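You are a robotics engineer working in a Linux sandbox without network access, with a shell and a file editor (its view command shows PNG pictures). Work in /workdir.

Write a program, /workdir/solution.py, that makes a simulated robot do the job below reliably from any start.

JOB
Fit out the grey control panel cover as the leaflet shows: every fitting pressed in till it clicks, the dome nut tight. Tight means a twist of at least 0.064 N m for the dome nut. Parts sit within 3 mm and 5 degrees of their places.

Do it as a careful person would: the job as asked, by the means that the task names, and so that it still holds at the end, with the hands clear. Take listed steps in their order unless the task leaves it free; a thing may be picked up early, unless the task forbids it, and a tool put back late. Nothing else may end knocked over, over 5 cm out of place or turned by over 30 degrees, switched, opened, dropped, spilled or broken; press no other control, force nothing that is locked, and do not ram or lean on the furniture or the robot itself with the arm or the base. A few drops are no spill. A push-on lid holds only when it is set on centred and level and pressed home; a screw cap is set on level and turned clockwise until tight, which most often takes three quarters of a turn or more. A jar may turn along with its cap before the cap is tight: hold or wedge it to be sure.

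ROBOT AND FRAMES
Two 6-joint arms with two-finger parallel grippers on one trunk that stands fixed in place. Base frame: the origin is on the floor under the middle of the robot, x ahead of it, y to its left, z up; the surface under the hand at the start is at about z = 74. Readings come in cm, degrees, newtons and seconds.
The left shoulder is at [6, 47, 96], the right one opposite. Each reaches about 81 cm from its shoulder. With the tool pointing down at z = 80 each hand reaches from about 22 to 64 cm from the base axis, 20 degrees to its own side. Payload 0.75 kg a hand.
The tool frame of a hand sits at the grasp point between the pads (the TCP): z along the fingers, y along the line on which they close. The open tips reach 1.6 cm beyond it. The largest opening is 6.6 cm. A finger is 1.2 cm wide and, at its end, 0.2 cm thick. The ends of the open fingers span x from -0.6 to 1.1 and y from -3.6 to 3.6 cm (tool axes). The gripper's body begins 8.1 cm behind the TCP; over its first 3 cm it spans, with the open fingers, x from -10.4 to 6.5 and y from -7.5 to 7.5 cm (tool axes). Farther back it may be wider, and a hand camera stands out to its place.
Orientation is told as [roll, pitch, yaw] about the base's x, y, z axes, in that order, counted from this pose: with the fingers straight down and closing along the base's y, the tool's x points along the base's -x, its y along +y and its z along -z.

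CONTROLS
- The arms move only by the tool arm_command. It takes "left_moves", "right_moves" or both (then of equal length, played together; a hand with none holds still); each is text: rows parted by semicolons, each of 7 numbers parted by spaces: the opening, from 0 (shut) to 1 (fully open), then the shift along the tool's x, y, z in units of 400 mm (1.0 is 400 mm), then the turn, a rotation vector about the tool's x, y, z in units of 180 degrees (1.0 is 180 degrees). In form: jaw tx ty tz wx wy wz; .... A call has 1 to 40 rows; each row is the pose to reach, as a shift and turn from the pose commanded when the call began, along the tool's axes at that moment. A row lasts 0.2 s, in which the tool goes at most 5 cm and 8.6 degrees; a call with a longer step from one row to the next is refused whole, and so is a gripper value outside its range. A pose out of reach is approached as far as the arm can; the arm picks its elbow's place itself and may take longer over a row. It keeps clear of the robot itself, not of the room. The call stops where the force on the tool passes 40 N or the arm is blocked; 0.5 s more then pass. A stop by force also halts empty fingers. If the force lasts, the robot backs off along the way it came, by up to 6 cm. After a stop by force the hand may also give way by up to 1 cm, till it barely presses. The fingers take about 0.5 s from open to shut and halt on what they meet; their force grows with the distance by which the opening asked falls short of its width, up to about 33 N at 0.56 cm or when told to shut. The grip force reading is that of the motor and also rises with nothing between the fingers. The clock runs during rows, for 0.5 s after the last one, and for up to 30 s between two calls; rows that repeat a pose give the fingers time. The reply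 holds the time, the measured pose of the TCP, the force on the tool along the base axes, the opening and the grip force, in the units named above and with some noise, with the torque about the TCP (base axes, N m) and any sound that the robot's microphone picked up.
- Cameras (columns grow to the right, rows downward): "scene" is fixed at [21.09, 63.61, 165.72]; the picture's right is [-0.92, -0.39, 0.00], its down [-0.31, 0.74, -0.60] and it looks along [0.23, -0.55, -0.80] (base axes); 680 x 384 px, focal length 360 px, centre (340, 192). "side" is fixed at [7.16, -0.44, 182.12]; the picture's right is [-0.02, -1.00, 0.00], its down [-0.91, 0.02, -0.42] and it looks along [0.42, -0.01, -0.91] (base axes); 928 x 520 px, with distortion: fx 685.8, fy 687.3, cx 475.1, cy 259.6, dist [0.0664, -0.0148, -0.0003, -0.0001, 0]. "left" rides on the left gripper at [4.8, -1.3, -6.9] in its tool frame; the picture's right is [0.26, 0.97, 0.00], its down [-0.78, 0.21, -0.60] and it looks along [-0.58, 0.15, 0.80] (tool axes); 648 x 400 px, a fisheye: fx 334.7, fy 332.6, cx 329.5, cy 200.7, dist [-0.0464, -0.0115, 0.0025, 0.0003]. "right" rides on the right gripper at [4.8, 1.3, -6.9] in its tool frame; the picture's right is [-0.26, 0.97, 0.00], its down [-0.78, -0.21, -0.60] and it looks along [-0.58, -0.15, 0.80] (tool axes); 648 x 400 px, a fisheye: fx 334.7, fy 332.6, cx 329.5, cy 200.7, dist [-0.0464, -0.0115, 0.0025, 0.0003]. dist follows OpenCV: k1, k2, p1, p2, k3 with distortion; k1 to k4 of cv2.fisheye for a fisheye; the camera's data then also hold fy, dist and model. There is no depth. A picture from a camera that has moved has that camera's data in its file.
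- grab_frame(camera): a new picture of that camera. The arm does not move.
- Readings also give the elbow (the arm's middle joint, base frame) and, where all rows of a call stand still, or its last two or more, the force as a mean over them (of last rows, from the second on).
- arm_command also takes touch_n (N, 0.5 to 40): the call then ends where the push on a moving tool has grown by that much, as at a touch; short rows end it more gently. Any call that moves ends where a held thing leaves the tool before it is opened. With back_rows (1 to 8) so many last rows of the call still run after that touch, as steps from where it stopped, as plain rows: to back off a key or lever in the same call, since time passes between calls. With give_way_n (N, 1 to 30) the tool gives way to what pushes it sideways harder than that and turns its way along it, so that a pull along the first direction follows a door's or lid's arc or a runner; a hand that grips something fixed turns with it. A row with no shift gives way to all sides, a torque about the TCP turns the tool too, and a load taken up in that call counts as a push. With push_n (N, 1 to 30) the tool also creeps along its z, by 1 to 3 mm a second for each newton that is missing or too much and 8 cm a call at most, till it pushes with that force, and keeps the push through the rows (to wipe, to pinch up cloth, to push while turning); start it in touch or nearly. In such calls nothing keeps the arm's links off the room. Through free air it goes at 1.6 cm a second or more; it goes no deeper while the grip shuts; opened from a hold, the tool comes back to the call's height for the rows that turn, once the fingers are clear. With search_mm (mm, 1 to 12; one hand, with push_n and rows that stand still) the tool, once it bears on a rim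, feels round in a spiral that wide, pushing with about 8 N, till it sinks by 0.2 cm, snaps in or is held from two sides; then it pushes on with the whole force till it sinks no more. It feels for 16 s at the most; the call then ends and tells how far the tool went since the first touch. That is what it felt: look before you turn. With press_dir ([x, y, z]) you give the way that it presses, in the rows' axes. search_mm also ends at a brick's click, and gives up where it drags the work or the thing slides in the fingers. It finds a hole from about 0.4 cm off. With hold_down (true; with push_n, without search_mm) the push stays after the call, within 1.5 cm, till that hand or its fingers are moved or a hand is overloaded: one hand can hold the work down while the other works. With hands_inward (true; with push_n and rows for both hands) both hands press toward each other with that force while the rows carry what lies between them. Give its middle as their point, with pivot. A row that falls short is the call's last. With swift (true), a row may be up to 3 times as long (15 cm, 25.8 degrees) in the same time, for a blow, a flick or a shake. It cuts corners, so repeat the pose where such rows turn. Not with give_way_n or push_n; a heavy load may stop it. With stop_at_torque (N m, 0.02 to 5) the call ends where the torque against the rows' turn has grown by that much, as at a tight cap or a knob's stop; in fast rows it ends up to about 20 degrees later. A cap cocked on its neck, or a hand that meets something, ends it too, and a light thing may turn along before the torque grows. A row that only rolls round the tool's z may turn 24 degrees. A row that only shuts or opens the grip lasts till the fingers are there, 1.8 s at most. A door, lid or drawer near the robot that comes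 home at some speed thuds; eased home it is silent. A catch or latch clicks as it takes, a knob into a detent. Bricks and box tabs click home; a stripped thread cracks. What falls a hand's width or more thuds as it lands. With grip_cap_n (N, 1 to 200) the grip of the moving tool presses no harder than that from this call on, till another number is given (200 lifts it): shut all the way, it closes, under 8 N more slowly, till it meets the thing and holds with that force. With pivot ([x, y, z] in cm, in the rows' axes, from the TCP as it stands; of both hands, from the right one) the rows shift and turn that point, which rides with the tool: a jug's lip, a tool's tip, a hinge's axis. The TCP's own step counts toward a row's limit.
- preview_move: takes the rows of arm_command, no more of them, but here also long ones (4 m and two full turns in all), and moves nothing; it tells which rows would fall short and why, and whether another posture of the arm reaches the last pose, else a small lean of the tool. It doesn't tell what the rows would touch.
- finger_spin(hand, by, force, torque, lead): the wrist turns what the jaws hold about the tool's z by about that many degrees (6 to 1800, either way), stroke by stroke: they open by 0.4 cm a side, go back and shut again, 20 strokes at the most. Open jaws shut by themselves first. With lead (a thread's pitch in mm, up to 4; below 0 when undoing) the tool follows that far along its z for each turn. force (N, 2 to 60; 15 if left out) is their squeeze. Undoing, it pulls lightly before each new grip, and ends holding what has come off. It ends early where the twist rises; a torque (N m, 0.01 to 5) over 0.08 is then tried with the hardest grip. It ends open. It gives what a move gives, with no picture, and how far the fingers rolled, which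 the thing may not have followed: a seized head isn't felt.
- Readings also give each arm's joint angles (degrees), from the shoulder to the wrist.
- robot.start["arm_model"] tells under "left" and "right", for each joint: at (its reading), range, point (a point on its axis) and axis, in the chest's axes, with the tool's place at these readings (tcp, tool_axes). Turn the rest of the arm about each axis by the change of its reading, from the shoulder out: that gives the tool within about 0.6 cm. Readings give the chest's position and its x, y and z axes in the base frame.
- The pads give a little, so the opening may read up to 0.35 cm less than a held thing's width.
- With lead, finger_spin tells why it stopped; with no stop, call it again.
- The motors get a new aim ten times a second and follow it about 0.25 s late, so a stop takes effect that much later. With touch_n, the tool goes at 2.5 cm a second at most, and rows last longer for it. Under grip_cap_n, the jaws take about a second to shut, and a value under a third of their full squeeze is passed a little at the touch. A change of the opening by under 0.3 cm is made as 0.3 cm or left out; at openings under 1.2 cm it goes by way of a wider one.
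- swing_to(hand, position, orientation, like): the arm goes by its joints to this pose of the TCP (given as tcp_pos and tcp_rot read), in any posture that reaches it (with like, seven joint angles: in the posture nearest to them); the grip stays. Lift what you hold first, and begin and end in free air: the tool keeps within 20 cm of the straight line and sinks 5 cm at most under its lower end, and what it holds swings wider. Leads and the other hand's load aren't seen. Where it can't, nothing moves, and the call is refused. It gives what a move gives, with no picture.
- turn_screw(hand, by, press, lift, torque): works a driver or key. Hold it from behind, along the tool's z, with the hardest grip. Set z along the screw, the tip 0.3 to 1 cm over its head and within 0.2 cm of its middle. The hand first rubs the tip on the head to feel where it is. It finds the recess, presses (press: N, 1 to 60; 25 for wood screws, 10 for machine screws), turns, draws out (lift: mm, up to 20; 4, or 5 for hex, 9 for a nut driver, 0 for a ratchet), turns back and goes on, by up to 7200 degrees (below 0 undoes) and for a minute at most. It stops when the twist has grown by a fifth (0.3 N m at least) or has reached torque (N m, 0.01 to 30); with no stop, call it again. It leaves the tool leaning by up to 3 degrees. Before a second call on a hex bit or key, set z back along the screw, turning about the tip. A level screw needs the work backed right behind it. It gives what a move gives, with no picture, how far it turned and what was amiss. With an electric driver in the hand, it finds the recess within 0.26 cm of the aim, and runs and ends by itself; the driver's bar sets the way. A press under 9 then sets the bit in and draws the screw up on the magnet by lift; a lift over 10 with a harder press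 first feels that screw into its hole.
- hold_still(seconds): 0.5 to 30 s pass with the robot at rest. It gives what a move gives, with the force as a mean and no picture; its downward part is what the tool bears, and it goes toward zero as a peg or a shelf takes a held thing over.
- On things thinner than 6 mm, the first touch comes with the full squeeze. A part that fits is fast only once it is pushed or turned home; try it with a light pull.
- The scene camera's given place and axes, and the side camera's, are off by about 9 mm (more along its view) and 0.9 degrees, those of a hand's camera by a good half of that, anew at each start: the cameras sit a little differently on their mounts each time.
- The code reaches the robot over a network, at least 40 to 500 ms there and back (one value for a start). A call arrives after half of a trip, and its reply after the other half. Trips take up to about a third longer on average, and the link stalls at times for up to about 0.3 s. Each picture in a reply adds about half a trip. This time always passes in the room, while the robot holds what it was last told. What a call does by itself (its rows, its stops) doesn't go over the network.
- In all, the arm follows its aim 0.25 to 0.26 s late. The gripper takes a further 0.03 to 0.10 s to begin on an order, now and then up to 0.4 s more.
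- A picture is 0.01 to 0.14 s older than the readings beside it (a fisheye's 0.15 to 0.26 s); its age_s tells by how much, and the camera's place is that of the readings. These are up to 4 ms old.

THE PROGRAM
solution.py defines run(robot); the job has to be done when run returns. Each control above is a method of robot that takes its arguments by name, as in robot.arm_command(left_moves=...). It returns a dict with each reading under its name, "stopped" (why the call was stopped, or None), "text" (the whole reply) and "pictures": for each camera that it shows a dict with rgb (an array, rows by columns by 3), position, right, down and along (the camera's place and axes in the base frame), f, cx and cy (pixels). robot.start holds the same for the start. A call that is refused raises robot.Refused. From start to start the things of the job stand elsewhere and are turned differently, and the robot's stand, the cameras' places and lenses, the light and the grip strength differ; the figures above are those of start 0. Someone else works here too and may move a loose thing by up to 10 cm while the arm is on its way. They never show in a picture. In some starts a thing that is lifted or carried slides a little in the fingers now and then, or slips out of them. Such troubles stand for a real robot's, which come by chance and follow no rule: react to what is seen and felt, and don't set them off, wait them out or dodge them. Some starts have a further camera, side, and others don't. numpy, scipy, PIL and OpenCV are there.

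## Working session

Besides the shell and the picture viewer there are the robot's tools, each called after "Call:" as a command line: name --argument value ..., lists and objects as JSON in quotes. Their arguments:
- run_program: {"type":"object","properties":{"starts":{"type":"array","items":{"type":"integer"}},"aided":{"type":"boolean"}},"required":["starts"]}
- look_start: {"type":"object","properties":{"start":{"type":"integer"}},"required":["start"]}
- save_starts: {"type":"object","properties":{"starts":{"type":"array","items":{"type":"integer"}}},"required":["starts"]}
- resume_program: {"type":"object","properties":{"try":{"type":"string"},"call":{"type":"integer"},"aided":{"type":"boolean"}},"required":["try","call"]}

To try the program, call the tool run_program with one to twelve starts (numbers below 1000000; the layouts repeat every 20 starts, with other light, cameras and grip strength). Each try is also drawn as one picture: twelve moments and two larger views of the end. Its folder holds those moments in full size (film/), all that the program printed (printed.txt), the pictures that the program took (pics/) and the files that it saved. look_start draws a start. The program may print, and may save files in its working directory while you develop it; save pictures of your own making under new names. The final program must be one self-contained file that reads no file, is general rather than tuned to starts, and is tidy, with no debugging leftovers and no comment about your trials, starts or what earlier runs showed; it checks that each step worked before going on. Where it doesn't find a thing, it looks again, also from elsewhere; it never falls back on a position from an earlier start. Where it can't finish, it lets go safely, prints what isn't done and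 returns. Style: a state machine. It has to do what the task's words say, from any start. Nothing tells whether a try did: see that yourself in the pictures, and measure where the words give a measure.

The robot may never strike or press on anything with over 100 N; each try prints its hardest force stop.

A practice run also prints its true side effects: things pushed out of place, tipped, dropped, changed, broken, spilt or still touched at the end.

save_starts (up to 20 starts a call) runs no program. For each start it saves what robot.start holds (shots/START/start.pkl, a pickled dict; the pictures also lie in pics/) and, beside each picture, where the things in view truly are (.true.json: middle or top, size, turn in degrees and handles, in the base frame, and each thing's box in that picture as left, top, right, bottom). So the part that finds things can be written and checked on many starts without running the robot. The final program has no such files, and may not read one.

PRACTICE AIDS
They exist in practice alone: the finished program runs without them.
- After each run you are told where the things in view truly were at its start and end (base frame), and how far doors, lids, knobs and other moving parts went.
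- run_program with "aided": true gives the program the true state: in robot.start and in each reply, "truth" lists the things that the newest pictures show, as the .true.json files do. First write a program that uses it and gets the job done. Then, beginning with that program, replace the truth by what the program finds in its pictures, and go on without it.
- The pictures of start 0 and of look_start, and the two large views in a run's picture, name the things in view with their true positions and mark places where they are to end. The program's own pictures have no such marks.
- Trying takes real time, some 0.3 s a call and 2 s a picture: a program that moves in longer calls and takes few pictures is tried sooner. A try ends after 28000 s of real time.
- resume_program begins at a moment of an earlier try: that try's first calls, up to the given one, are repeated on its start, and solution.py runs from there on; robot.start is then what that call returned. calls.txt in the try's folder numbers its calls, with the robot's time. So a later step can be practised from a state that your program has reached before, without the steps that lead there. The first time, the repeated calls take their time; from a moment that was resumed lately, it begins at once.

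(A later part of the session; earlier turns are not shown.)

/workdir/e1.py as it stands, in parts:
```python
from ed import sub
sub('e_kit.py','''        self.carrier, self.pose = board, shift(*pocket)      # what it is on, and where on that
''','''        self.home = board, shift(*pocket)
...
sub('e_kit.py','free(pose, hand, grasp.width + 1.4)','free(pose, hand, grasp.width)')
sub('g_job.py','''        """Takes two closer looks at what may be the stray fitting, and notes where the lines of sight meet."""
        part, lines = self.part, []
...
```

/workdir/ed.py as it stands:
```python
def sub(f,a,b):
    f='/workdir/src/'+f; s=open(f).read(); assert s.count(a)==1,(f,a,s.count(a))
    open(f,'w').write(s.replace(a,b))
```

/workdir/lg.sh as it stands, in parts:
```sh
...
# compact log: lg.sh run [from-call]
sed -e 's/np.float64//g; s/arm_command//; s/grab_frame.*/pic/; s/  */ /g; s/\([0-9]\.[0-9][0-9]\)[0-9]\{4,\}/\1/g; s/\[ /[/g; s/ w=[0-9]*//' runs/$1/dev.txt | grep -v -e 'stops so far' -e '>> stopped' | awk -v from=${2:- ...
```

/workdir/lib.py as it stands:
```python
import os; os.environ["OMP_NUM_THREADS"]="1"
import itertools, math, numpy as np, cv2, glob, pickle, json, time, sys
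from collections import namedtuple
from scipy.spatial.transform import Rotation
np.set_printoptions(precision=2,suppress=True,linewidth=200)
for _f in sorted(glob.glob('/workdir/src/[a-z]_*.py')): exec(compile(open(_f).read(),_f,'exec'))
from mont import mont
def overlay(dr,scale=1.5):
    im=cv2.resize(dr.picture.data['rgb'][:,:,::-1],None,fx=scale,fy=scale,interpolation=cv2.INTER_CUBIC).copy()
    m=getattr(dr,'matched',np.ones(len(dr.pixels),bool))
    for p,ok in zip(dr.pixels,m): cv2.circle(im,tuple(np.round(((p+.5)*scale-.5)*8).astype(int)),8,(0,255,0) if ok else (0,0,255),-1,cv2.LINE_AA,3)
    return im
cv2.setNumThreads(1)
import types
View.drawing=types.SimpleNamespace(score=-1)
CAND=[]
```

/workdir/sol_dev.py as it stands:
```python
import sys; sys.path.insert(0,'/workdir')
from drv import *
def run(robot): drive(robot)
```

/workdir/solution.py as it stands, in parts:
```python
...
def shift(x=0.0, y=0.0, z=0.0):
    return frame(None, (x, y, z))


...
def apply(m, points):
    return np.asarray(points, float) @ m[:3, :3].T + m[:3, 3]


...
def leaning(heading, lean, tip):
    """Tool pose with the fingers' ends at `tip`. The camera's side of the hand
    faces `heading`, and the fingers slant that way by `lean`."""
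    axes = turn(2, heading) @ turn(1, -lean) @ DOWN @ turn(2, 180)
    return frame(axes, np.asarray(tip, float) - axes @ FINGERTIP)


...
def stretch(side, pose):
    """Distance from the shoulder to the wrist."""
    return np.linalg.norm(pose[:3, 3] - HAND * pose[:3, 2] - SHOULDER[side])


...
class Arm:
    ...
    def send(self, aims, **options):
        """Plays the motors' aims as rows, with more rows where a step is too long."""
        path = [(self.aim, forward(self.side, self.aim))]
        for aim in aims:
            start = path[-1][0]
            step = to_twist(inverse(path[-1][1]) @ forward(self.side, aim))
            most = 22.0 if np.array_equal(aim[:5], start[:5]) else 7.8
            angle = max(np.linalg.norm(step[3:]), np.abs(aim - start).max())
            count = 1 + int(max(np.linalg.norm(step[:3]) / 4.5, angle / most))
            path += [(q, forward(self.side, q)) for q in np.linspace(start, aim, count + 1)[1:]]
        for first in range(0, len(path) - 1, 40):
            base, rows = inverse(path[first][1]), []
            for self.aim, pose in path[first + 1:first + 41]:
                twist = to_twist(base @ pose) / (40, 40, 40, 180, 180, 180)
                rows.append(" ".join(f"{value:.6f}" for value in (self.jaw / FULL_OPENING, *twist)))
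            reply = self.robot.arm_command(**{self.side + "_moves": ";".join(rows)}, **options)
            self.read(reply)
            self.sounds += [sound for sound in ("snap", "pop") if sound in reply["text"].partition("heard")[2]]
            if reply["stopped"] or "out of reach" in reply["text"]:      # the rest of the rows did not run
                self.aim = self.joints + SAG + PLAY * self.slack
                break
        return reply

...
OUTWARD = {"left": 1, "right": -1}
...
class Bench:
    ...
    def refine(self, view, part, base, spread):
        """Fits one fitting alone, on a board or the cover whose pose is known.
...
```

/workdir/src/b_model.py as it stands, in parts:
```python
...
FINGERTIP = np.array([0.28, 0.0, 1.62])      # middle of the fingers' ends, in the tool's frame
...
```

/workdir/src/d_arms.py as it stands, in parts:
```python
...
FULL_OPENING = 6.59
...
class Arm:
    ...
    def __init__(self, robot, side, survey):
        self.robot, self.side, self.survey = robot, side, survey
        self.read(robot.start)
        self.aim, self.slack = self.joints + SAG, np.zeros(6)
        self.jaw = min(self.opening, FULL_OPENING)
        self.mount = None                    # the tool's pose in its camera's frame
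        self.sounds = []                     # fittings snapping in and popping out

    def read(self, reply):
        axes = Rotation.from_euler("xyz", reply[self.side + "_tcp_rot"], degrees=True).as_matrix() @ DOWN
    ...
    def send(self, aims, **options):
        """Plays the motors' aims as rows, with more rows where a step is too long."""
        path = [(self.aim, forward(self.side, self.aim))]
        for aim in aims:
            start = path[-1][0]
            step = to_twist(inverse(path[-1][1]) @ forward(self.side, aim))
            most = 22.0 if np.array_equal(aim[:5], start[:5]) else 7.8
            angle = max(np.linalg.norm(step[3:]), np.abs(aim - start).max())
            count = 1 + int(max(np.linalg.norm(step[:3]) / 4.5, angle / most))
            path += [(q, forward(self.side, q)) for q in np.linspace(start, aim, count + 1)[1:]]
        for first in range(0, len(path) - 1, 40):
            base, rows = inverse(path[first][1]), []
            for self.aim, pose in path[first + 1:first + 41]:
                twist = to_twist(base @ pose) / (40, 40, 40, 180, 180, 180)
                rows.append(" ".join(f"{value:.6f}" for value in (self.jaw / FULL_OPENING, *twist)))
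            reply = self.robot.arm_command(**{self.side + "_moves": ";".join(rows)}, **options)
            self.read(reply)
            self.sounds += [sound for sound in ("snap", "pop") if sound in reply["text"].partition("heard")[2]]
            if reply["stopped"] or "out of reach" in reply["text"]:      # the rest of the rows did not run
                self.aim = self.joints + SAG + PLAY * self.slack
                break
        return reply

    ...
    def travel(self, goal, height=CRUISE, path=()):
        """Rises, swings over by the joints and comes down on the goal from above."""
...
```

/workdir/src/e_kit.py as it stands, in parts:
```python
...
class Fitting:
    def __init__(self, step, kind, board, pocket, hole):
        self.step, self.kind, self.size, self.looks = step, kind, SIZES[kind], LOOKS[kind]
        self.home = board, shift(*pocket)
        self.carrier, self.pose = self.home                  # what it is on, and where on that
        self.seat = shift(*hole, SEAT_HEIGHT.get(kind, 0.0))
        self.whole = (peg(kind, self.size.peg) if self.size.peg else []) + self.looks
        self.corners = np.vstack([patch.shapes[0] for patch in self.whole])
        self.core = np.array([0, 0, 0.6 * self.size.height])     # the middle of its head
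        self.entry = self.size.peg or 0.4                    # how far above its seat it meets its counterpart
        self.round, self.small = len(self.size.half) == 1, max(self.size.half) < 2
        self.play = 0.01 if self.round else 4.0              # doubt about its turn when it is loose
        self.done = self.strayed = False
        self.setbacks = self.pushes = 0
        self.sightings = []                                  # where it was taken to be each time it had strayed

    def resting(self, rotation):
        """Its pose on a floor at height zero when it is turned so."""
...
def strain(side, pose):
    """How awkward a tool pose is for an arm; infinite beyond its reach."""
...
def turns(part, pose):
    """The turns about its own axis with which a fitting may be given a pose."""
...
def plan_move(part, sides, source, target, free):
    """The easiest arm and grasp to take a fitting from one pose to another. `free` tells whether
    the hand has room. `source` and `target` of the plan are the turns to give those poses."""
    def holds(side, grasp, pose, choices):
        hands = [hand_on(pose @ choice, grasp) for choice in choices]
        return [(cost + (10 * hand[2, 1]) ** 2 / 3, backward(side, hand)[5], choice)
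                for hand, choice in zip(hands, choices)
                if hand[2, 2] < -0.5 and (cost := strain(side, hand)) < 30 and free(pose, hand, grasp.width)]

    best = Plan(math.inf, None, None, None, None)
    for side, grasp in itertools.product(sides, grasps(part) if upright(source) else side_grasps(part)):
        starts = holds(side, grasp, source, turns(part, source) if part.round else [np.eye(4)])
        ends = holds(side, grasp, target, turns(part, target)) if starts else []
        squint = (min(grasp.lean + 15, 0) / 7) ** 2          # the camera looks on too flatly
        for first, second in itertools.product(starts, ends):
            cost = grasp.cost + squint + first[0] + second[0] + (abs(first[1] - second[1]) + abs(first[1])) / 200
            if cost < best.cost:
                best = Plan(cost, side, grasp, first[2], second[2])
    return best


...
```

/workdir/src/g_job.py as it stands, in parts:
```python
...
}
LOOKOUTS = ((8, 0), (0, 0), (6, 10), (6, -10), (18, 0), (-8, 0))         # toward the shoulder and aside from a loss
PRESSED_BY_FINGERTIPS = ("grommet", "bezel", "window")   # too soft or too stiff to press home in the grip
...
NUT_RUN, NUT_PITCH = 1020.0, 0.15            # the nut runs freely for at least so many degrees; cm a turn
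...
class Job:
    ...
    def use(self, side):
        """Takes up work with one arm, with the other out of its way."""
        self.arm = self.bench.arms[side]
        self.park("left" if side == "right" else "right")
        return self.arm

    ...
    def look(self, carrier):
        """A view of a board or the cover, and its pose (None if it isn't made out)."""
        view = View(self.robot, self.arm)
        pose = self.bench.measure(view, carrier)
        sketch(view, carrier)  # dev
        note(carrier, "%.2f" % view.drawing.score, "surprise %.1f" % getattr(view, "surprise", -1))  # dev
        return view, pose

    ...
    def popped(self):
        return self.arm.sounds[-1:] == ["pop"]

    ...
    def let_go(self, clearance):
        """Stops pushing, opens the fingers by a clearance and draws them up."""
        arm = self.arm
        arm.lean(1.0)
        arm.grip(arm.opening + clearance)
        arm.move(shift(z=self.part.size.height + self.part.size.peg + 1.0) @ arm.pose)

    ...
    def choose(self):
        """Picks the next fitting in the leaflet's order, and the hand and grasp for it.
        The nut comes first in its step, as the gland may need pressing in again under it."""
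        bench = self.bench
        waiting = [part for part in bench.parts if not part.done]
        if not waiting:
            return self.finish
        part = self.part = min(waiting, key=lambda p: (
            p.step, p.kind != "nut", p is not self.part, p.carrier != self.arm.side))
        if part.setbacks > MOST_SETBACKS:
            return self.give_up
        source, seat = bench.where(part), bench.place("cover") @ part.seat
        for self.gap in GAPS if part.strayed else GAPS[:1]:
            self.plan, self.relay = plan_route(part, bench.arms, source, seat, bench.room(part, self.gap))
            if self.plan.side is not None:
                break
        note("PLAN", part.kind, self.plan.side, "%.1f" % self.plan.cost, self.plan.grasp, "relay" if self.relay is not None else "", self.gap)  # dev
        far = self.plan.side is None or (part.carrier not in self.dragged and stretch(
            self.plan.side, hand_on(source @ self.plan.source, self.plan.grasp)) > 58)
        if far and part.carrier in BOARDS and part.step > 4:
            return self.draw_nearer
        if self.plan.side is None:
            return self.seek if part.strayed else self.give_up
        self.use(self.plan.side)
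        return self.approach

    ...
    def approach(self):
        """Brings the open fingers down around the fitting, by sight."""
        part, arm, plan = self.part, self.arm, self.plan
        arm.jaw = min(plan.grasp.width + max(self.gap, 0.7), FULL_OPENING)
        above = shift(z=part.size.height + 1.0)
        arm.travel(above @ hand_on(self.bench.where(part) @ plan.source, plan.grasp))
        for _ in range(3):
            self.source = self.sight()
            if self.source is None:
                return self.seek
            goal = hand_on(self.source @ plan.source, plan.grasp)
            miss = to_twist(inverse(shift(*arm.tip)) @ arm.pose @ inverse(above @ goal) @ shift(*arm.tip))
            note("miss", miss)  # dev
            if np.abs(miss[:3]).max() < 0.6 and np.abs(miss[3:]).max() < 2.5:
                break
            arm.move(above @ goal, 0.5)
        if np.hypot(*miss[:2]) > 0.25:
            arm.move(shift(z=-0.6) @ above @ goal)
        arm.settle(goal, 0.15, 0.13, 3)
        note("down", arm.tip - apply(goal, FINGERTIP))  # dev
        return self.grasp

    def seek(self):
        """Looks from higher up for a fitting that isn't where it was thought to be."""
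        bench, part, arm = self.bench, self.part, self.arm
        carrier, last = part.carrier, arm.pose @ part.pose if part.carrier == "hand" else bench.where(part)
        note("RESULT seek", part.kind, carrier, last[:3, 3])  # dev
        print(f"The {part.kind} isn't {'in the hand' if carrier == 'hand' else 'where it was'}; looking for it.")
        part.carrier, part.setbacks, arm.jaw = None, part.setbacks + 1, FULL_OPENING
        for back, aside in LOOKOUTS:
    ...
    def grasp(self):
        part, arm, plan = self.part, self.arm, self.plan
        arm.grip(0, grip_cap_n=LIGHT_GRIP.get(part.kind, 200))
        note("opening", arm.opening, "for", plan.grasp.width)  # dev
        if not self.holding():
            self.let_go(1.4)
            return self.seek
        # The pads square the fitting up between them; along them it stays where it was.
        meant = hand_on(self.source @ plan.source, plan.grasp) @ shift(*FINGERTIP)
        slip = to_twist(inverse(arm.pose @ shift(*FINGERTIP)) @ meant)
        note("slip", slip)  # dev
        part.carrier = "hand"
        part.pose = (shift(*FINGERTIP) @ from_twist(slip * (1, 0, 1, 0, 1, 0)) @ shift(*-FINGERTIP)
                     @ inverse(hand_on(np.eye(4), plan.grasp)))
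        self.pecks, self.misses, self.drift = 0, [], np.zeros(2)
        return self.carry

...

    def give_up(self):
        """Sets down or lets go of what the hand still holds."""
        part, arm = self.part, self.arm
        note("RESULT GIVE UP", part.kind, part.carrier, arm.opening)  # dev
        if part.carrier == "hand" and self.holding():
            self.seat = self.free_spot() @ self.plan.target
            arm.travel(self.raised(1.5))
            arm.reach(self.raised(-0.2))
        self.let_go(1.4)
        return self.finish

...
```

```bash
cd /workdir && python3 - <<'E'
from ed import sub
sub('d_arms.py','''        self.sounds = []                     # fittings snapping in and popping out
''','''        self.sounds = []                     # fittings snapping in and popping out
        self.short = False                   # whether its last move was out of reach
''')
sub('d_arms.py','''            if reply["stopped"] or "out of reach" in reply["text"]:      # the rest of the rows did not run
''','''            self.short = "out of reach" in reply["text"]
            if reply["stopped"] or self.short:                   # the rest of the rows did not run
''')
sub('e_kit.py','''        self.sightings = []                                  # where it was taken to be each time it had strayed
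''','''        self.sightings = []                                  # where it was taken to be each time it had strayed
        self.barred = []                                     # arm, heading and lean of grasps that were out of reach
''')
sub('e_kit.py','''        starts = holds(side, grasp, source, turns(part, source) if part.round else [np.eye(4)])
''','''        if (side, grasp.heading, grasp.lean) in part.barred:
            continue
        starts = holds(side, grasp, source, turns(part, source) if part.round else [np.eye(4)])
''')
sub('g_job.py','''        note("down", arm.tip - apply(goal, FINGERTIP))  # dev
        return self.grasp
''','''        note("down", arm.tip - apply(goal, FINGERTIP))  # dev
        return self.rethink if arm.short and math.dist(arm.tip, apply(goal, FINGERTIP)) > 0.4 else self.grasp

    def rethink(self):
        """Rules out a grasp that the arm can't reach after all."""
        print(f"The {self.part.kind} can't be reached that way; trying another grasp.")
        self.part.barred.append((self.plan.side, self.plan.grasp.heading, self.plan.grasp.lean))
        self.part.setbacks += 1
        return self.choose
''')
sub('g_job.py','''        if not waiting:
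            return self.finish
''','''        if not waiting:
            return self.review
''')
sub('g_job.py','''        self.let_go(1.4)
        self.part.done = not self.popped()
''','''        self.let_go(1.4)
        self.part.pose = shift(z=-NUT_PITCH * NUT_RUN / 360) @ self.part.seat
        self.part.done = not self.popped()
''')
sub('g_job.py','''    def give_up(self):
''','''    def review(self):
        """Looks the finished cover over. A fitting that no view shows in its seat doesn't count as done."""
        unseen, spread = self.bench.parts, (0.08, 0.08, 0.08, 0.5, 0.5, 0.5)
        for side in ("left", "right"):
            arm = self.use(side)
            arm.jaw = FULL_OPENING
            for x, y in REVIEWPOINTS:
                arm.travel(leaning(180, -5, (x, y * OUTWARD[side], 97)))
                view, cover = self.look("cover")
                if cover is not None:
                    note("RESULT review", " ".join("%.2f" % self.bench.refine(view, p, cover, spread)[1] for p in self.bench.parts))  # dev
                    unseen = [part for part in unseen if self.bench.refine(view, part, cover, spread)[1] < 0.45]
                if not unseen:
                    continue  # dev
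                    return self.finish
        for part in unseen:
            part.done = False
        return self.finish

    def give_up(self):
''')
sub('g_job.py','''LOOKOUTS = (''','''REVIEWPOINTS = ((46, 10), (42, 2), (50, 18))         # over the finished cover, toward the arm's own side
LOOKOUTS = (''')
E
sed -n 1555p solution.py; sed -n '/^KIT/,/^)/p' src/b_model.py; python3 - <<'E'
import os; os.chdir('/workdir')
from lib import *
for side in ('left','right'):
    for x,y in REVIEWPOINTS:
        p=leaning(180,-5,(x,y*OUTWARD[side],97)); print(side,x,y,strain(side,p),stretch(side,p))
E
```

```text
        for share, height in itertools.zip_longest((1, 1, 0.4), (0.9, 0.9, 0.7, 0.5, 0.35, 0.2, 0.05, -0.1, -0.25), fillvalue=0):
KIT = (
    (2, "rivet", "left", (-17.3, -1.0), (7.8, 14.8)), (2, "rivet", "left", (-17.5, 4.0), (-7.8, 14.8)),
    (2, "rivet", "right", (-17.3, 1.0), (7.8, -14.8)), (2, "rivet", "right", (-17.3, -4.0), (-7.8, -14.8)),
    (3, "grille", "left", (0.0, 0.0), (5.3, 9.5)), (3, "grommet", "left", (-7.0, 11.0), (0.0, 13.5)),
    (3, "grille", "right", (0.0, 0.0), (5.3, -9.5)), (3, "grommet", "right", (-7.0, -4.5), (0.0, -13.5)),
    (4, "red lamp", "right", (-7.0, 1.5), (-0.6, 4.5)), (4, "green lamp", "left", (-7.0, 4.0), (-0.6, -4.5)),
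    (4, "yellow lamp", "left", (-7.0, -1.5), (-0.6, 0.0)),
    (5, "key", "left", (-12.3, -0.5), (-6.2, 2.6)), (5, "key", "right", (-12.3, 0.5), (-6.2, -2.6)),
    (6, "gland", "left", (-12.7, 6.0), (-5.2, 9.0)), (6, "bezel", "left", (0.0, 10.5), (5.3, 0.0)),
    (6, "collar", "right", (-8.0, -12.2), (-5.2, -9.0)),
    (7, "nut", "left", (-15.0, 12.2), (-5.2, 9.0)), (7, "stop button", "right", (-15.5, -11.5), (-5.2, -9.0)),
    (7, "window", "right", (0.0, -11.0), (5.3, 0.0)),
)
left 46 10 2.2082803519721046 57.88957740701641
left 42 2 inf 60.95923248459058
left 50 18 0.3995752199293111 56.092587029085465
right 46 10 2.2082803519721046 57.88957740701641
right 42 2 inf 60.95923248459058
right 50 18 0.3995752199293112 56.092587029085465
```

```bash
cd /workdir && python3 - <<'E'
from ed import sub
sub('g_job.py','REVIEWPOINTS = ((46, 10), (42, 2), (50, 18))         #','REVIEWPOINTS = ((50, 12), (43, 4), (55, 20))         #')
sub('g_job.py','y * OUTWARD[side], 97)','y * OUTWARD[side], 92)')
sub('g_job.py','''        for share, height in itertools.zip_longest((1, 1, 0.4), (0.9, 0.9, 0.7, 0.5, 0.35, 0.2, 0.05, -0.1, -0.25), fillvalue=0):
''','''        heights = (0.9, 0.9, 0.7, 0.5, 0.35, 0.2, 0.05, -0.1, -0.25)
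        for share, height in itertools.zip_longest((1, 1, 0.4), heights, fillvalue=0):
''')
E
python3 - <<'E'
import os; os.chdir('/workdir')
from lib import *
for side in ('left',):
    for x,y in REVIEWPOINTS:
        p=leaning(180,-5,(x,y*OUTWARD[side],92)); print(side,x,y,strain(side,p),stretch(side,p))
E
cp sol_dev.py solution.py
```

```text
left 50 12 1.942633137558462 57.706290821971066
left 43 4 3.0087611937648853 58.39057708858411
left 55 20 1.4116402783728377 57.297337935506484
```

Call:
run_program --starts '[278,298,280,261,272,275]'

```text
start 278: the program ran to its end; ended at 1565 s after 722 calls; force stops 0; side effects: none; picture: runs/047_start278/film.png
truly, at the start (base frame, cm): stop collar middle [46.9, -38.9, 76.2], turned -64.0 degrees; display bezel middle [59.0, 44.5, 76.2], turned -103.0 degrees; vent grille middle [56.6, 34.3, 76.2], turned -103.0 degrees; vent grille middle [48.7, -24.4, 76.2], turned -64.0 degrees; lamp lens middle [41.7, -26.1, 76.4], turned -64.0 degrees; lamp lens middle [49.4, 34.5, 76.4], turned -103.0 degrees; lamp lens middle [50.7, 39.8, 76.4], turned -103.0 degrees; push key middle [44.5, 36.6, 76.2], turned -103.0 degrees; push key middle [37.4, -29.4, 76.2], turned -64.0 degrees; rubber grommet middle [52.3, 46.6, 76.2], turned -103.0 degrees; rubber grommet middle [44.4, -31.5, 76.2], turned -64.0 degrees; cable gland middle [45.6, 43.1, 76.5], turned -103.0 degrees; push rivet middle [39.5, 37.3, 76.0], turned -103.0 degrees; push rivet middle [40.5, 42.2, 76.0], turned -103.0 degrees; push rivet middle [32.7, -31.1, 76.0], turned -64.0 degrees; push rivet middle [34.9, -35.6, 76.0], turned -64.0 degrees
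truly, at the end (base frame, cm): stop collar middle [48.1, -3.9, 79.2], turned -85.0 degrees; display bezel middle [58.7, 5.1, 79.2], turned -90.0 degrees; vent grille middle [58.7, 14.6, 79.2], turned -89.0 degrees; vent grille middle [58.7, -4.4, 79.2], turned -89.0 degrees; lamp lens middle [52.7, 9.6, 79.4], turned -12.0 degrees; lamp lens middle [52.7, 5.1, 79.4], turned -130.0 degrees; lamp lens middle [52.7, 0.6, 79.4], turned -148.0 degrees; push key middle [47.1, 7.7, 79.2], turned -90.0 degrees; push key middle [47.1, 2.5, 79.2], turned -90.0 degrees; rubber grommet middle [53.3, 18.6, 79.3], turned -131.0 degrees; rubber grommet middle [53.3, -8.4, 79.3], turned -51.0 degrees; cable gland middle [48.0, 14.1, 79.5], turned -90.0 degrees; push rivet middle [61.1, 19.9, 79.1], turned -90.0 degrees; push rivet middle [45.5, 19.9, 79.1], turned -130.0 degrees; push rivet middle [61.1, -9.7, 79.1], turned -87.0 degrees; push rivet middle [45.5, -9.7, 79.1], turned -40.0 degrees
The bezel won't go in as it is held; taking it afresh.
The bezel won't go in as it is held; taking it afresh.
The gland has sprung out; pressing it in again.
The window isn't where it was; looking for it.
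All fittings are in and the dome nut is tight.

start 298: the program ran to its end; ended at 1067 s after 573 calls; force stops 0; side effects: none; picture: runs/047_start298/film.png
truly, at the start (base frame, cm): stop collar middle [46.8, -38.9, 76.2], turned -64.0 degrees; display bezel middle [59.0, 44.5, 76.2], turned -103.0 degrees; vent grille middle [56.6, 34.3, 76.2], turned -103.0 degrees; vent grille middle [48.7, -24.4, 76.2], turned -64.0 degrees; lamp lens middle [41.7, -26.2, 76.4], turned -64.0 degrees; lamp lens middle [49.4, 34.4, 76.4], turned -103.0 degrees; lamp lens middle [50.7, 39.8, 76.4], turned -103.0 degrees; push key middle [44.5, 36.6, 76.2], turned -103.0 degrees; push key middle [37.4, -29.4, 76.2], turned -64.0 degrees; rubber grommet middle [52.3, 46.6, 76.2], turned -103.0 degrees; rubber grommet middle [44.4, -31.5, 76.2], turned -64.0 degrees; cable gland middle [45.6, 43.0, 76.5], turned -103.0 degrees; push rivet middle [39.5, 37.3, 76.0], turned -103.0 degrees; push rivet middle [40.5, 42.2, 76.0], turned -103.0 degrees; push rivet middle [32.7, -31.1, 76.0], turned -64.0 degrees; push rivet middle [34.9, -35.6, 76.0], turned -64.0 degrees
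truly, at the end (base frame, cm): stop collar middle [48.1, -3.9, 79.2], turned -85.0 degrees; display bezel middle [58.7, 5.1, 79.2], turned -90.0 degrees; vent grille middle [58.7, 14.6, 79.2], turned -90.0 degrees; vent grille middle [58.7, -4.4, 79.2], turned -90.0 degrees; lamp lens middle [52.7, 9.6, 79.4], turned -10.0 degrees; lamp lens middle [52.7, 5.1, 79.4], turned -130.0 degrees; lamp lens middle [52.7, 0.6, 79.4], turned -149.0 degrees; push key middle [47.1, 7.7, 79.2], turned -90.0 degrees; push key middle [47.1, 2.4, 79.2], turned -90.0 degrees; rubber grommet middle [53.3, 18.6, 79.3], turned -131.0 degrees; rubber grommet middle [53.3, -8.4, 79.3], turned -51.0 degrees; cable gland middle [48.1, 14.1, 79.5], turned -91.0 degrees; push rivet middle [61.1, 19.9, 79.1], turned -91.0 degrees; push rivet middle [45.5, 19.9, 79.1], turned -129.0 degrees; push rivet middle [61.1, -9.7, 79.1], turned -88.0 degrees; push rivet middle [45.5, -9.7, 79.1], turned -40.0 degrees
The gland has sprung out; pressing it in again.
All fittings are in and the dome nut is tight.

start 280: the program ran to its end; ended at 1227 s after 612 calls; force stops 2, the hardest at 40 N; side effects: none; picture: runs/047_start280/film.png
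truly, at the start (base frame, cm): stop collar middle [51.7, -39.4, 76.2], turned -89.0 degrees; display bezel middle [58.4, 46.4, 76.2], turned -90.0 degrees; vent grille middle [58.4, 35.9, 76.2], turned -90.0 degrees; vent grille middle [59.4, -27.0, 76.2], turned -89.0 degrees; lamp lens middle [52.3, -25.6, 76.4], turned -89.0 degrees; lamp lens middle [51.3, 34.5, 76.4], turned -90.0 degrees; lamp lens middle [51.4, 40.0, 76.4], turned -90.0 degrees; push key middle [46.0, 35.5, 76.2], turned -90.0 degrees; push key middle [47.1, -26.8, 76.2], turned -89.0 degrees; rubber grommet middle [51.4, 47.0, 76.2], turned -90.0 degrees; rubber grommet middle [52.5, -31.6, 76.2], turned -89.0 degrees; cable gland middle [45.7, 42.0, 76.5], turned -90.0 degrees; push rivet middle [41.0, 35.0, 76.0], turned -90.0 degrees; push rivet middle [40.9, 40.0, 76.0], turned -90.0 degrees; push rivet middle [42.0, -26.4, 76.0], turned -89.0 degrees; push rivet middle [42.2, -31.4, 76.0], turned -89.0 degrees
truly, at the end (base frame, cm): stop collar middle [48.1, -4.0, 79.2], turned -84.0 degrees; display bezel middle [58.7, 5.0, 79.2], turned -90.0 degrees; vent grille middle [58.8, 14.5, 79.2], turned -90.0 degrees; vent grille middle [58.7, -4.5, 79.2], turned -90.0 degrees; lamp lens middle [52.8, 9.5, 79.4], turned -32.0 degrees; lamp lens middle [52.7, 5.0, 79.4], turned -122.0 degrees; lamp lens middle [52.7, 0.5, 79.4], turned -140.0 degrees; push key middle [47.1, 7.6, 79.2], turned -90.0 degrees; push key middle [47.1, 2.4, 79.2], turned -90.0 degrees; rubber grommet middle [53.4, 18.5, 79.3], turned -122.0 degrees; rubber grommet middle [53.3, -8.5, 79.3], turned -71.0 degrees; cable gland middle [48.2, 14.0, 79.5], turned -88.0 degrees; push rivet middle [61.2, 19.8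, 79.1], turned -101.0 degrees; push rivet middle [45.6, 19.8, 79.1], turned -112.0 degrees; push rivet middle [61.1, -9.8, 79.1], turned -57.0 degrees; push rivet middle [45.5, -9.8, 79.1], turned -70.0 degrees
The gland has sprung out; pressing it in again.
All fittings are in and the dome nut is tight.

start 261: the program ran to its end; ended at 1594 s after 740 calls; force stops 2, the hardest at 40 N; side effects: none; picture: runs/047_start261/film.png
truly, at the start (base frame, cm): stop collar middle [47.5, -37.2, 76.2], turned -98.0 degrees; display bezel middle [50.0, 46.8, 76.2], turned -79.0 degrees; vent grille middle [52.0, 36.5, 76.2], turned -79.0 degrees; vent grille middle [57.2, -26.3, 76.2], turned -98.0 degrees; lamp lens middle [50.5, -23.8, 76.4], turned -98.0 degrees; lamp lens middle [45.5, 33.6, 76.4], turned -79.0 degrees; lamp lens middle [44.4, 39.0, 76.4], turned -79.0 degrees; push key middle [40.1, 33.6, 76.2], turned -79.0 degrees; push key middle [45.1, -24.0, 76.2], turned -98.0 degrees; rubber grommet middle [43.0, 45.9, 76.2], turned -79.0 degrees; rubber grommet middle [49.6, -29.7, 76.2], turned -98.0 degrees; cable gland middle [38.4, 39.9, 76.5], turned -79.0 degrees; push rivet middle [35.3, 32.1, 76.0], turned -79.0 degrees; push rivet middle [34.1, 36.9, 76.0], turned -79.0 degrees; push rivet middle [40.2, -22.8, 76.0], turned -98.0 degrees; push rivet middle [39.5, -27.7, 76.0], turned -98.0 degrees
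truly, at the end (base frame, cm): stop collar middle [48.2, -4.1, 79.2], turned -83.0 degrees; display bezel middle [58.8, 4.9, 79.2], turned -90.0 degrees; vent grille middle [58.8, 14.4, 79.2], turned -90.0 degrees; vent grille middle [58.8, -4.6, 79.2], turned -90.0 degrees; lamp lens middle [52.8, 9.4, 79.4], turned -49.0 degrees; lamp lens middle [52.8, 4.9, 79.4], turned -100.0 degrees; lamp lens middle [52.8, 0.4, 79.4], turned -90.0 degrees; push key middle [47.2, 7.6, 79.2], turned -90.0 degrees; push key middle [47.2, 2.3, 79.2], turned -90.0 degrees; rubber grommet middle [53.4, 18.4, 79.3], turned -88.0 degrees; rubber grommet middle [53.4, -8.6, 79.3], turned -73.0 degrees; cable gland middle [48.2, 14.0, 79.5], turned -90.0 degrees; push rivet middle [61.2, 19.7, 79.1], turned -80.0 degrees; push rivet middle [45.6, 19.7, 79.1], turned -90.0 degrees; push rivet middle [72.3, -10.6, 75.1], turned 135.0 degrees; push rivet middle [45.6, -9.9, 79.1], turned -91.0 degrees
The rivet isn't where it was; looking for it.
The rivet isn't where it was; looking for it.
The rivet isn't where it was; looking for it.
The rivet isn't where it was; looking for it.
The rivet isn't where it was; looking for it.
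The rivet isn't where it was; looking for it.
The rivet isn't where it was; looking for it.
The rivet isn't where it was; looking for it.
The rivet isn't where it was; looking for it.
The grille isn't where it was; looking for it.
The gland has sprung out; pressing it in again.
Not fitted: rivet.

start 272: the program ran to its end; ended at 1084 s after 602 calls; force stops 1, the hardest at 43 N; side effects: none; picture: runs/047_start272/film.png
truly, at the start (base frame, cm): stop collar middle [39.9, -36.9, 76.2], turned -107.0 degrees; display bezel middle [64.9, 43.4, 76.2], turned -89.0 degrees; vent grille middle [65.1, 32.9, 76.2], turned -89.0 degrees; vent grille middle [51.2, -27.7, 76.2], turned -107.0 degrees; lamp lens middle [45.0, -24.1, 76.4], turned -107.0 degrees; lamp lens middle [58.1, 31.2, 76.4], turned -89.0 degrees; lamp lens middle [58.0, 36.7, 76.4], turned -89.0 degrees; push key middle [52.8, 32.1, 76.2], turned -89.0 degrees; push key middle [39.6, -23.5, 76.2], turned -107.0 degrees; rubber grommet middle [57.9, 43.7, 76.2], turned -89.0 degrees; rubber grommet middle [43.2, -29.9, 76.2], turned -107.0 degrees; cable gland middle [52.3, 38.6, 76.5], turned -89.0 degrees; push rivet middle [47.8, 31.6, 76.0], turned -89.0 degrees; push rivet middle [47.5, 36.6, 76.0], turned -89.0 degrees; push rivet middle [35.0, -21.5, 76.0], turned -107.0 degrees; push rivet middle [33.5, -26.3, 76.0], turned -107.0 degrees
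truly, at the end (base frame, cm): stop collar middle [48.2, -4.0, 79.2], turned -88.0 degrees; display bezel middle [58.8, 5.0, 79.2], turned -90.0 degrees; vent grille middle [58.8, 14.5, 79.2], turned -90.0 degrees; vent grille middle [58.7, -4.5, 79.2], turned -91.0 degrees; lamp lens middle [52.8, 9.5, 79.4], turned -66.0 degrees; lamp lens middle [52.8, 5.0, 79.4], turned -109.0 degrees; lamp lens middle [52.7, 0.5, 79.4], turned -129.0 degrees; push key middle [47.2, 7.6, 79.3], turned -90.0 degrees; push key middle [47.1, 2.4, 79.2], turned -90.0 degrees; rubber grommet middle [53.4, 18.5, 79.3], turned -120.0 degrees; rubber grommet middle [53.3, -8.5, 79.3], turned -87.0 degrees; cable gland middle [48.1, 14.0, 79.5], turned -90.0 degrees; push rivet middle [61.2, 19.8, 79.1], turned -90.0 degrees; push rivet middle [45.6, 19.8, 79.1], turned -109.0 degrees; push rivet middle [61.1, -9.8, 79.1], turned -130.0 degrees; push rivet middle [45.5, -9.8, 79.1], turned -99.0 degrees
The bezel isn't where it was; looking for it.
The gland has sprung out; pressing it in again.
All fittings are in and the dome nut is tight.

start 275: the program ran to its end; ended at 1250 s after 627 calls; force stops 2, the hardest at 40 N; side effects: none; picture: runs/047_start275/film.png
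truly, at the start (base frame, cm): stop collar middle [44.9, -39.0, 76.2], turned -91.0 degrees; display bezel middle [69.6, 43.6, 76.2], turned -88.0 degrees; vent grille middle [70.0, 33.2, 76.2], turned -88.0 degrees; vent grille middle [53.1, -26.9, 76.2], turned -91.0 degrees; lamp lens middle [46.1, -25.3, 76.4], turned -91.0 degrees; lamp lens middle [63.0, 31.4, 76.4], turned -88.0 degrees; lamp lens middle [62.8, 36.9, 76.4], turned -88.0 degrees; push key middle [57.7, 32.2, 76.2], turned -88.0 degrees; push key middle [40.8, -26.2, 76.2], turned -91.0 degrees; rubber grommet middle [62.6, 43.9, 76.2], turned -88.0 degrees; rubber grommet middle [46.0, -31.3, 76.2], turned -91.0 degrees; cable gland middle [57.0, 38.7, 76.5], turned -88.0 degrees; push rivet middle [52.7, 31.5, 76.0], turned -88.0 degrees; push rivet middle [52.3, 36.5, 76.0], turned -88.0 degrees; push rivet middle [35.8, -25.7, 76.0], turned -91.0 degrees; push rivet middle [35.7, -30.7, 76.0], turned -91.0 degrees
truly, at the end (base frame, cm): stop collar middle [48.1, -4.0, 79.2], turned -90.0 degrees; display bezel middle [58.7, 5.0, 79.2], turned -90.0 degrees; vent grille middle [58.7, 14.5, 79.2], turned -90.0 degrees; vent grille middle [58.7, -4.5, 79.2], turned -91.0 degrees; lamp lens middle [52.7, 9.5, 79.4], turned -39.0 degrees; lamp lens middle [52.7, 5.0, 79.4], turned -110.0 degrees; lamp lens middle [52.7, 0.5, 79.4], turned -119.0 degrees; push key middle [47.1, 7.6, 79.2], turned -90.0 degrees; push key middle [47.1, 2.3, 79.2], turned -90.0 degrees; rubber grommet middle [53.4, 18.5, 79.3], turned -126.0 degrees; rubber grommet middle [53.3, -8.5, 79.3], turned -77.0 degrees; cable gland middle [48.1, 14.0, 79.5], turned -89.0 degrees; push rivet middle [61.2, 19.7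, 79.1], turned -99.0 degrees; push rivet middle [45.6, 19.8, 79.1], turned -110.0 degrees; push rivet middle [61.1, -9.9, 79.1], turned -64.0 degrees; push rivet middle [45.5, -9.8, 79.1], turned -80.0 degrees
The gland has sprung out; pressing it in again.
All fittings are in and the dome nut is tight.
```

```bash
cd /workdir && cp bak/final_045.py solution.py && grep -h "RESULT review" runs/047_*/dev.txt | cut -c18-; grep -n "RESULT seek\|GIVE" runs/047_start261/dev.txt | head -3; n=$(grep -n "RESULT seek" runs/047_start261/dev.txt | head -1 | cut -d: -f1); sed -n "$((n-62)),$((n+26))p" runs/047_start261/dev.txt | sed -e 's/np.float64//g; s/arm_command//; s/grab_frame.*/pic/; s/  */ /g; s/\([0-9]\.[0-9][0-9]\)[0-9]\{4,\}/\1/g; s/\[ /[/g; s/ w=[0-9]*//' | cut -c1-170
```

```text
 0.88 0.91 0.00 0.00 0.82 0.90 0.82 0.96 0.95 0.94 0.61 0.40 0.00 0.76 0.89 0.77 0.61 0.88 0.96
 0.78 0.91 0.00 0.92 0.90 0.00 0.86 0.00 0.94 0.94 0.59 0.93 0.96 0.92 0.93 0.90 0.67 0.95 0.98
 0.91 0.00 0.00 0.00 0.82 0.95 0.74 0.00 0.00 0.00 0.00 0.00 0.00 0.00 0.91 0.00 0.00 0.00 0.97
 0.00 0.00 0.00 0.00 0.88 0.00 0.58 0.95 0.93 0.95 0.66 0.00 0.00 0.00 0.88 0.79 0.00 0.94 0.97
 0.00 0.83 0.00 0.91 0.79 0.92 0.93 0.95 0.93 0.94 0.80 0.97 0.92 0.89 0.60 0.60 0.52 0.97 0.94
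 0.00 0.00 0.00 0.00 0.00 0.00 0.76 0.87 0.00 0.72 0.00 0.00 0.00 0.00 0.84 0.00 0.00 0.00 0.97
 0.90 0.93 0.88 0.00 0.99 0.95 0.95 0.96 0.95 0.92 0.74 0.00 0.00 0.82 0.88 0.81 0.55 0.90 0.98
 0.85 0.92 0.00 0.92 0.99 0.00 0.96 0.90 0.94 0.95 0.80 0.97 0.92 0.94 0.92 0.94 0.68 0.96 0.98
 0.92 0.00 0.70 0.00 0.83 0.96 0.74 0.00 0.00 0.79 0.00 0.00 0.00 0.00 0.88 0.00 0.00 0.00 0.91
 0.77 0.00 0.89 0.00 0.91 0.00 0.89 0.93 0.93 0.94 0.94 0.00 0.00 0.00 0.93 0.74 0.00 0.93 0.97
 0.00 0.89 0.89 0.92 0.00 0.92 0.99 0.93 0.75 0.94 0.00 0.97 0.96 0.94 0.59 0.85 0.56 0.97 0.92
 0.00 0.00 0.92 0.00 0.00 0.00 0.95 0.87 0.00 0.72 0.00 0.00 0.00 0.00 0.82 0.00 0.00 0.00 0.92
 0.89 0.92 0.89 0.00 0.98 0.93 0.93 0.92 0.95 0.95 0.49 0.59 0.00 0.83 0.86 0.79 0.65 0.72 0.99
 0.00 0.92 0.00 0.92 0.98 0.00 0.91 0.81 0.94 0.92 0.73 0.96 0.97 0.95 0.93 0.96 0.70 0.96 0.98
 0.90 0.00 0.00 0.00 0.88 0.97 0.72 0.00 0.00 0.70 0.00 0.00 0.00 0.00 0.92 0.00 0.00 0.00 0.92
 0.70 0.00 0.91 0.00 0.96 0.00 0.91 0.97 0.93 0.95 0.85 0.00 0.00 0.00 0.92 0.78 0.00 0.93 0.98
 0.00 0.89 0.89 0.92 0.00 0.93 0.99 0.93 0.00 0.94 0.00 0.97 0.97 0.93 0.57 0.89 0.58 0.97 0.91
 0.00 0.00 0.92 0.00 0.00 0.00 0.88 0.84 0.00 0.00 0.00 0.00 0.00 0.00 0.81 0.00 0.00 0.00 0.97
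 0.88 0.90 0.74 0.00 0.81 0.90 0.72 0.90 0.95 0.94 0.45 0.79 0.00 0.46 0.82 0.75 0.60 0.84 0.97
 0.82 0.90 0.00 0.90 0.82 0.00 0.76 0.00 0.94 0.91 0.64 0.86 0.95 0.89 0.90 0.78 0.71 0.94 0.98
 0.88 0.00 0.78 0.00 0.78 0.90 0.75 0.00 0.79 0.80 0.75 0.00 0.00 0.00 0.79 0.00 0.00 0.00 0.98
 0.64 0.00 0.91 0.00 0.86 0.00 0.57 0.93 0.93 0.92 0.80 0.62 0.00 0.00 0.93 0.80 0.00 0.94 0.98
 0.00 0.91 0.89 0.91 0.00 0.93 0.97 0.95 0.00 0.94 0.00 0.97 0.95 0.94 0.67 0.63 0.56 0.97 0.96
 0.00 0.00 0.91 0.00 0.00 0.00 0.80 0.93 0.00 0.82 0.00 0.00 0.00 0.00 0.80 0.00 0.00 0.00 0.98
 0.89 0.91 0.88 0.00 0.85 0.93 0.89 0.94 0.95 0.95 0.64 0.77 0.83 0.84 0.90 0.88 0.57 0.76 0.98
 0.00 0.90 0.00 0.92 0.93 0.00 0.89 0.88 0.94 0.94 0.69 0.93 0.96 0.88 0.91 0.91 0.71 0.96 0.98
 0.91 0.00 0.84 0.00 0.84 0.87 0.76 0.00 0.90 0.90 0.68 0.00 0.00 0.00 0.91 0.00 0.00 0.00 0.97
 0.00 0.00 0.89 0.00 0.93 0.00 0.63 0.97 0.93 0.92 0.80 0.00 0.00 0.00 0.94 0.87 0.00 0.92 0.96
 0.00 0.81 0.89 0.91 0.00 0.90 0.96 0.93 0.00 0.94 0.00 0.97 0.94 0.92 0.66 0.83 0.58 0.97 0.93
 0.00 0.00 0.90 0.00 0.00 0.00 0.83 0.82 0.00 0.00 0.00 0.00 0.00 0.00 0.84 0.00 0.00 0.00 0.97
 0.89 0.90 0.87 0.00 0.94 0.95 0.93 0.94 0.95 0.95 0.69 0.76 0.00 0.78 0.82 0.81 0.61 0.76 0.95
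 0.87 0.91 0.00 0.92 0.96 0.00 0.81 0.86 0.94 0.94 0.76 0.94 0.97 0.92 0.92 0.94 0.72 0.96 0.98
 0.90 0.00 0.00 0.00 0.82 0.93 0.73 0.00 0.84 0.81 0.83 0.00 0.00 0.00 0.92 0.00 0.00 0.00 0.97
 0.64 0.00 0.91 0.00 0.94 0.00 0.91 0.95 0.94 0.92 0.89 0.00 0.00 0.00 0.92 0.76 0.00 0.91 0.97
 0.00 0.89 0.90 0.91 0.00 0.88 0.99 0.97 0.00 0.95 0.00 0.98 0.98 0.93 0.66 0.79 0.57 0.97 0.97
 0.00 0.00 0.88 0.00 0.00 0.00 0.82 0.83 0.00 0.00 0.00 0.00 0.00 0.00 0.83 0.00 0.00 0.00 0.91
186:    RESULT seek rivet cover [60.68 -9.45 79.25]
203:    RESULT seek rivet table [ 71.93 -10.15  75.47]
221:    RESULT seek rivet table [ 71.83 -10.14  75.54]
 right 0.84 surprise 0.8
 part 0.65 off [-0.02 0. -0.01 -0.04 -0.25 -0.11]
 miss [0.13 -0.21 -0.2 -0.34 -0.08 0.2 ]
#62 t=121.2 r rows 3 p[39.22, -22.71, 77.97] F[1.0, 1.0, 4.1] w2.99 g0
 down [0.1 -0.11 0.06]
 == grasp
#63 t=122.6 {'grip_cap_n': 200} r rows 2 p[39.25, -22.7, 77.91] F[1.26, 1.24, 4.14] w1.43 g32
 opening 1.43 for 1.6
 slip [-0.13 -0.1 -0.05 -0.05 -0.09 0.06]
 == carry
#64 t=129.0 r rows 28 p[59.35, -10.05, 84.09] F[3.03, 1.72, 4.35] w1.43 g32
 == aim
#65 t=129.8 r rows 1 p[59.34, -10.06, 84.05] F[2.53, 2.16, 4.29] w1.43 g33
#66 t=129.8 pic
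 held 0.96 [0.04 0. 0.01 -0. -0.04 -0.01]
 cover 0.84 surprise 0.5
 vs survey [0. -0. -0.02 -0.06 -0.03 -0.1 ] change [0.08 0.03 0.03]
#67 t=131.9 r rows 4 p[60.06, -9.89, 83.12] F[-18.9, -14.0, 1.2] w1.43 g32
 == insert
#68 t=135.4 r rows 14 p[59.98, -10.11, 81.23] F[1.9, 0.5, 2.7] w1.43 g32
 peck [0. 0.] landed [-0.18 -0.18 0.25 -0.13 1. -0.15] depth 1.05 Fz 3
 == press
#69 t=137.1 r rows 5 p[60.08, -10.03, 81.08] F[19.4, 15.1, -2.4] w1.43 g32
 home [-0.05 -0.09 0.11 0.05 0. -0.03] [19.4 15.1 -2.4]
#70 t=138.6 r rows 4 p[59.98, -10.15, 81.09] F[22.0, 14.6, 5.3] w1.43 g32
 force 12 [60.61 -9.66 79.75] [22. 14.6 5.3]
#71 t=140.1 r rows 4 p[59.87, -10.21, 81.06] F[15.0, 8.4, 9.0] w1.43 g32
 force 18 [60.49 -9.72 79.71] [15. 8.4 9. ]
#72 t=141.7 r rows 4 p[59.83, -10.23, 81.02] F[30.0, 20.5, 15.8] w1.43 g32
 force 24 [60.44 -9.74 79.67] [30. 20.5 15.8]
#73 t=143.5 r rows 3 p[61.76, -9.36, 85.46] F[-0.5, -1.6, -5.8] w1.43 g32
 == release
#74 t=144.6 r rows 2 p[63.33, -9.35, 89.14] F[1.0, 0.0, -5.6] w1.43 g32
#75 t=146.0 r rows 2 p[63.38, -9.31, 89.29] F[9.2, 7.31, -4.38] w2.41 g0
#76 t=147.8 r rows 6 p[64.24, -9.59, 97.82] F[2.0, 1.5, -6.5] w2.41 g0
 RESULT rivet False 1 []
 == push
 PUSH right 4.0 Grasp(heading=190, lean=-35, tip=array([0.49, 0.09, 1.29]), width=0.0, cost=0.0)
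#77 t=156.7 r rows 40 p[62.0, -9.31, 87.69] F[3.2, 1.6, 3.4] w0.00 g23
#78 t=158.2 r rows 4 p[61.88, -9.27, 86.51] F[1.45, 1.29, 4.04] w0.00 g23
#79 t=160.1 r rows 6 p[61.1, -9.84, 83.07] F[-3.0, -4.0, 2.9] w0.00 g23
 above [0.36 -0.08 1.07]
#80 t=162.2 r rows 7 p[61.01, -9.73, 82.21] F[-9.2, -6.4, 1.9] w0.00 g22
 on [0.26 0.04 0.21] [-9.2 -6.4 1.9]
#81 t=163.7 r rows 4 p[60.42, -10.07, 81.08] F[5.8, 2.7, 9.2] w0.00 g24
 force 12 [60.74 -9.58 79.57] [5.8 2.7 9.2]
#82 t=165.2 r rows 4 p[60.33, -10.14, 81.07] F[12.0, 8.3, 16.5] w0.00 g23
 force 18 [60.64 -9.65 79.55] [12. 8.3 16.5]
#83 t=166.7 r rows 4 p[60.24, -10.21, 81.07] F[-3.7, -4.7, 21.7] w0.00 g23
 force 24 [60.54 -9.73 79.55] [-3.7 -4.7 21.7]
#84 t=168.3 r rows 4 p[60.22, -10.26, 81.06] F[2.8, 1.7, 26.4] w0.00 g23
 force 30 [60.5 -9.77 79.53] [2.8 1.7 26.4]
#85 t=169.8 r rows 3 p[60.81, -9.83, 81.39] F[-4.6, -1.9, 1.2] w0.00 g23
#86 t=171.1 r rows 3 p[61.07, -9.56, 83.66] F[0.8, 0.9, -6.8] w0.00 g24
 RESULT pushed rivet False
 == inspect
#87 t=172.6 r rows 2 p[61.1, -9.56, 83.78] F[4.2, 3.48, -6.73] w6.56 g0
#88 t=173.5 r rows 1 p[61.11, -9.54, 83.83] F[3.58, 2.62, -7.0] w6.56 g0
#89 t=173.5 pic
 RESULT inspect 0.14 [0.02 0.03 0.14 -0.1 0.03 -0. ]
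 == seek
#90 t=173.5 pic
 RESULT seek rivet cover [60.68 -9.45 79.25]
#91 t=177.6 r rows 13 p[51.69, -16.07, 93.83] F[3.47, 3.0, 4.24] w6.56 g0
#92 t=178.5 r rows 1 p[51.69, -16.08, 93.8] F[1.7, 1.37, 4.47] w6.56 g0
#93 t=178.5 pic
 spot [70.66 -10.6 75.3 ] 0 0.40 0.62 0.78
#94 t=184.6 r rows 11 p[63.97, -19.3, 86.92] F[-4.86, -2.05, 2.85] w6.56 g0
#95 t=185.5 r rows 1 p[63.96, -19.3, 86.9] F[0.29, 0.9, 3.01] w6.56 g0
#96 t=185.5 pic
#97 t=188.9 r rows 9 p[59.89, -12.97, 87.25] F[2.91, 1.63, 3.86] w6.56 g0
#98 t=189.9 r rows 1 p[59.88, -12.98, 87.21] F[1.2, 1.13, 4.43] w6.56 g0
#99 t=189.9 pic
 attitudes 177:0.95(-25.3) 89:0.81(-25.5) 153:0.82(-25.0) 153:0.76(-25.3)
 RESULT stray [71.93 -10.15 75.47] tilt 177 score 0.62 moved [1.62 0.48 0.17]
 == choose
 PLAN rivet None inf None relay -0.5
 == seek
#100 t=189.9 pic
 RESULT seek rivet table [71.93 -10.15 75.47]
#101 t=223.1 r rows 10 p[59.36, -17.42, 93.5] F[6.36, 3.52, 3.32] w6.56 g0
#102 t=224.0 r rows 1 p[59.35, -17.43, 93.48] F[5.34, 3.11, 3.83] w6.56 g0
#103 t=224.0 pic
 spot [70.77 -10.69 75.3 ] 0 0.36 0.64 0.82
#104 t=230.2 r rows 9 p[64.01, -19.79, 87.45] F[2.64, 1.58, 4.31] w6.56 g0
#105 t=231.1 r rows 1 p[64.0, -19.79, 87.41] F[2.2, 1.1, 3.93] w6.56 g0
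#106 t=231.1 pic
 spot [71.87 -10.12 75. ] 180 0.39 0.96 0.88
#107 t=234.7 r rows 9 p[61.23, -12.09, 87.15] F[1.03, 0.8, 4.09] w6.56 g0
```

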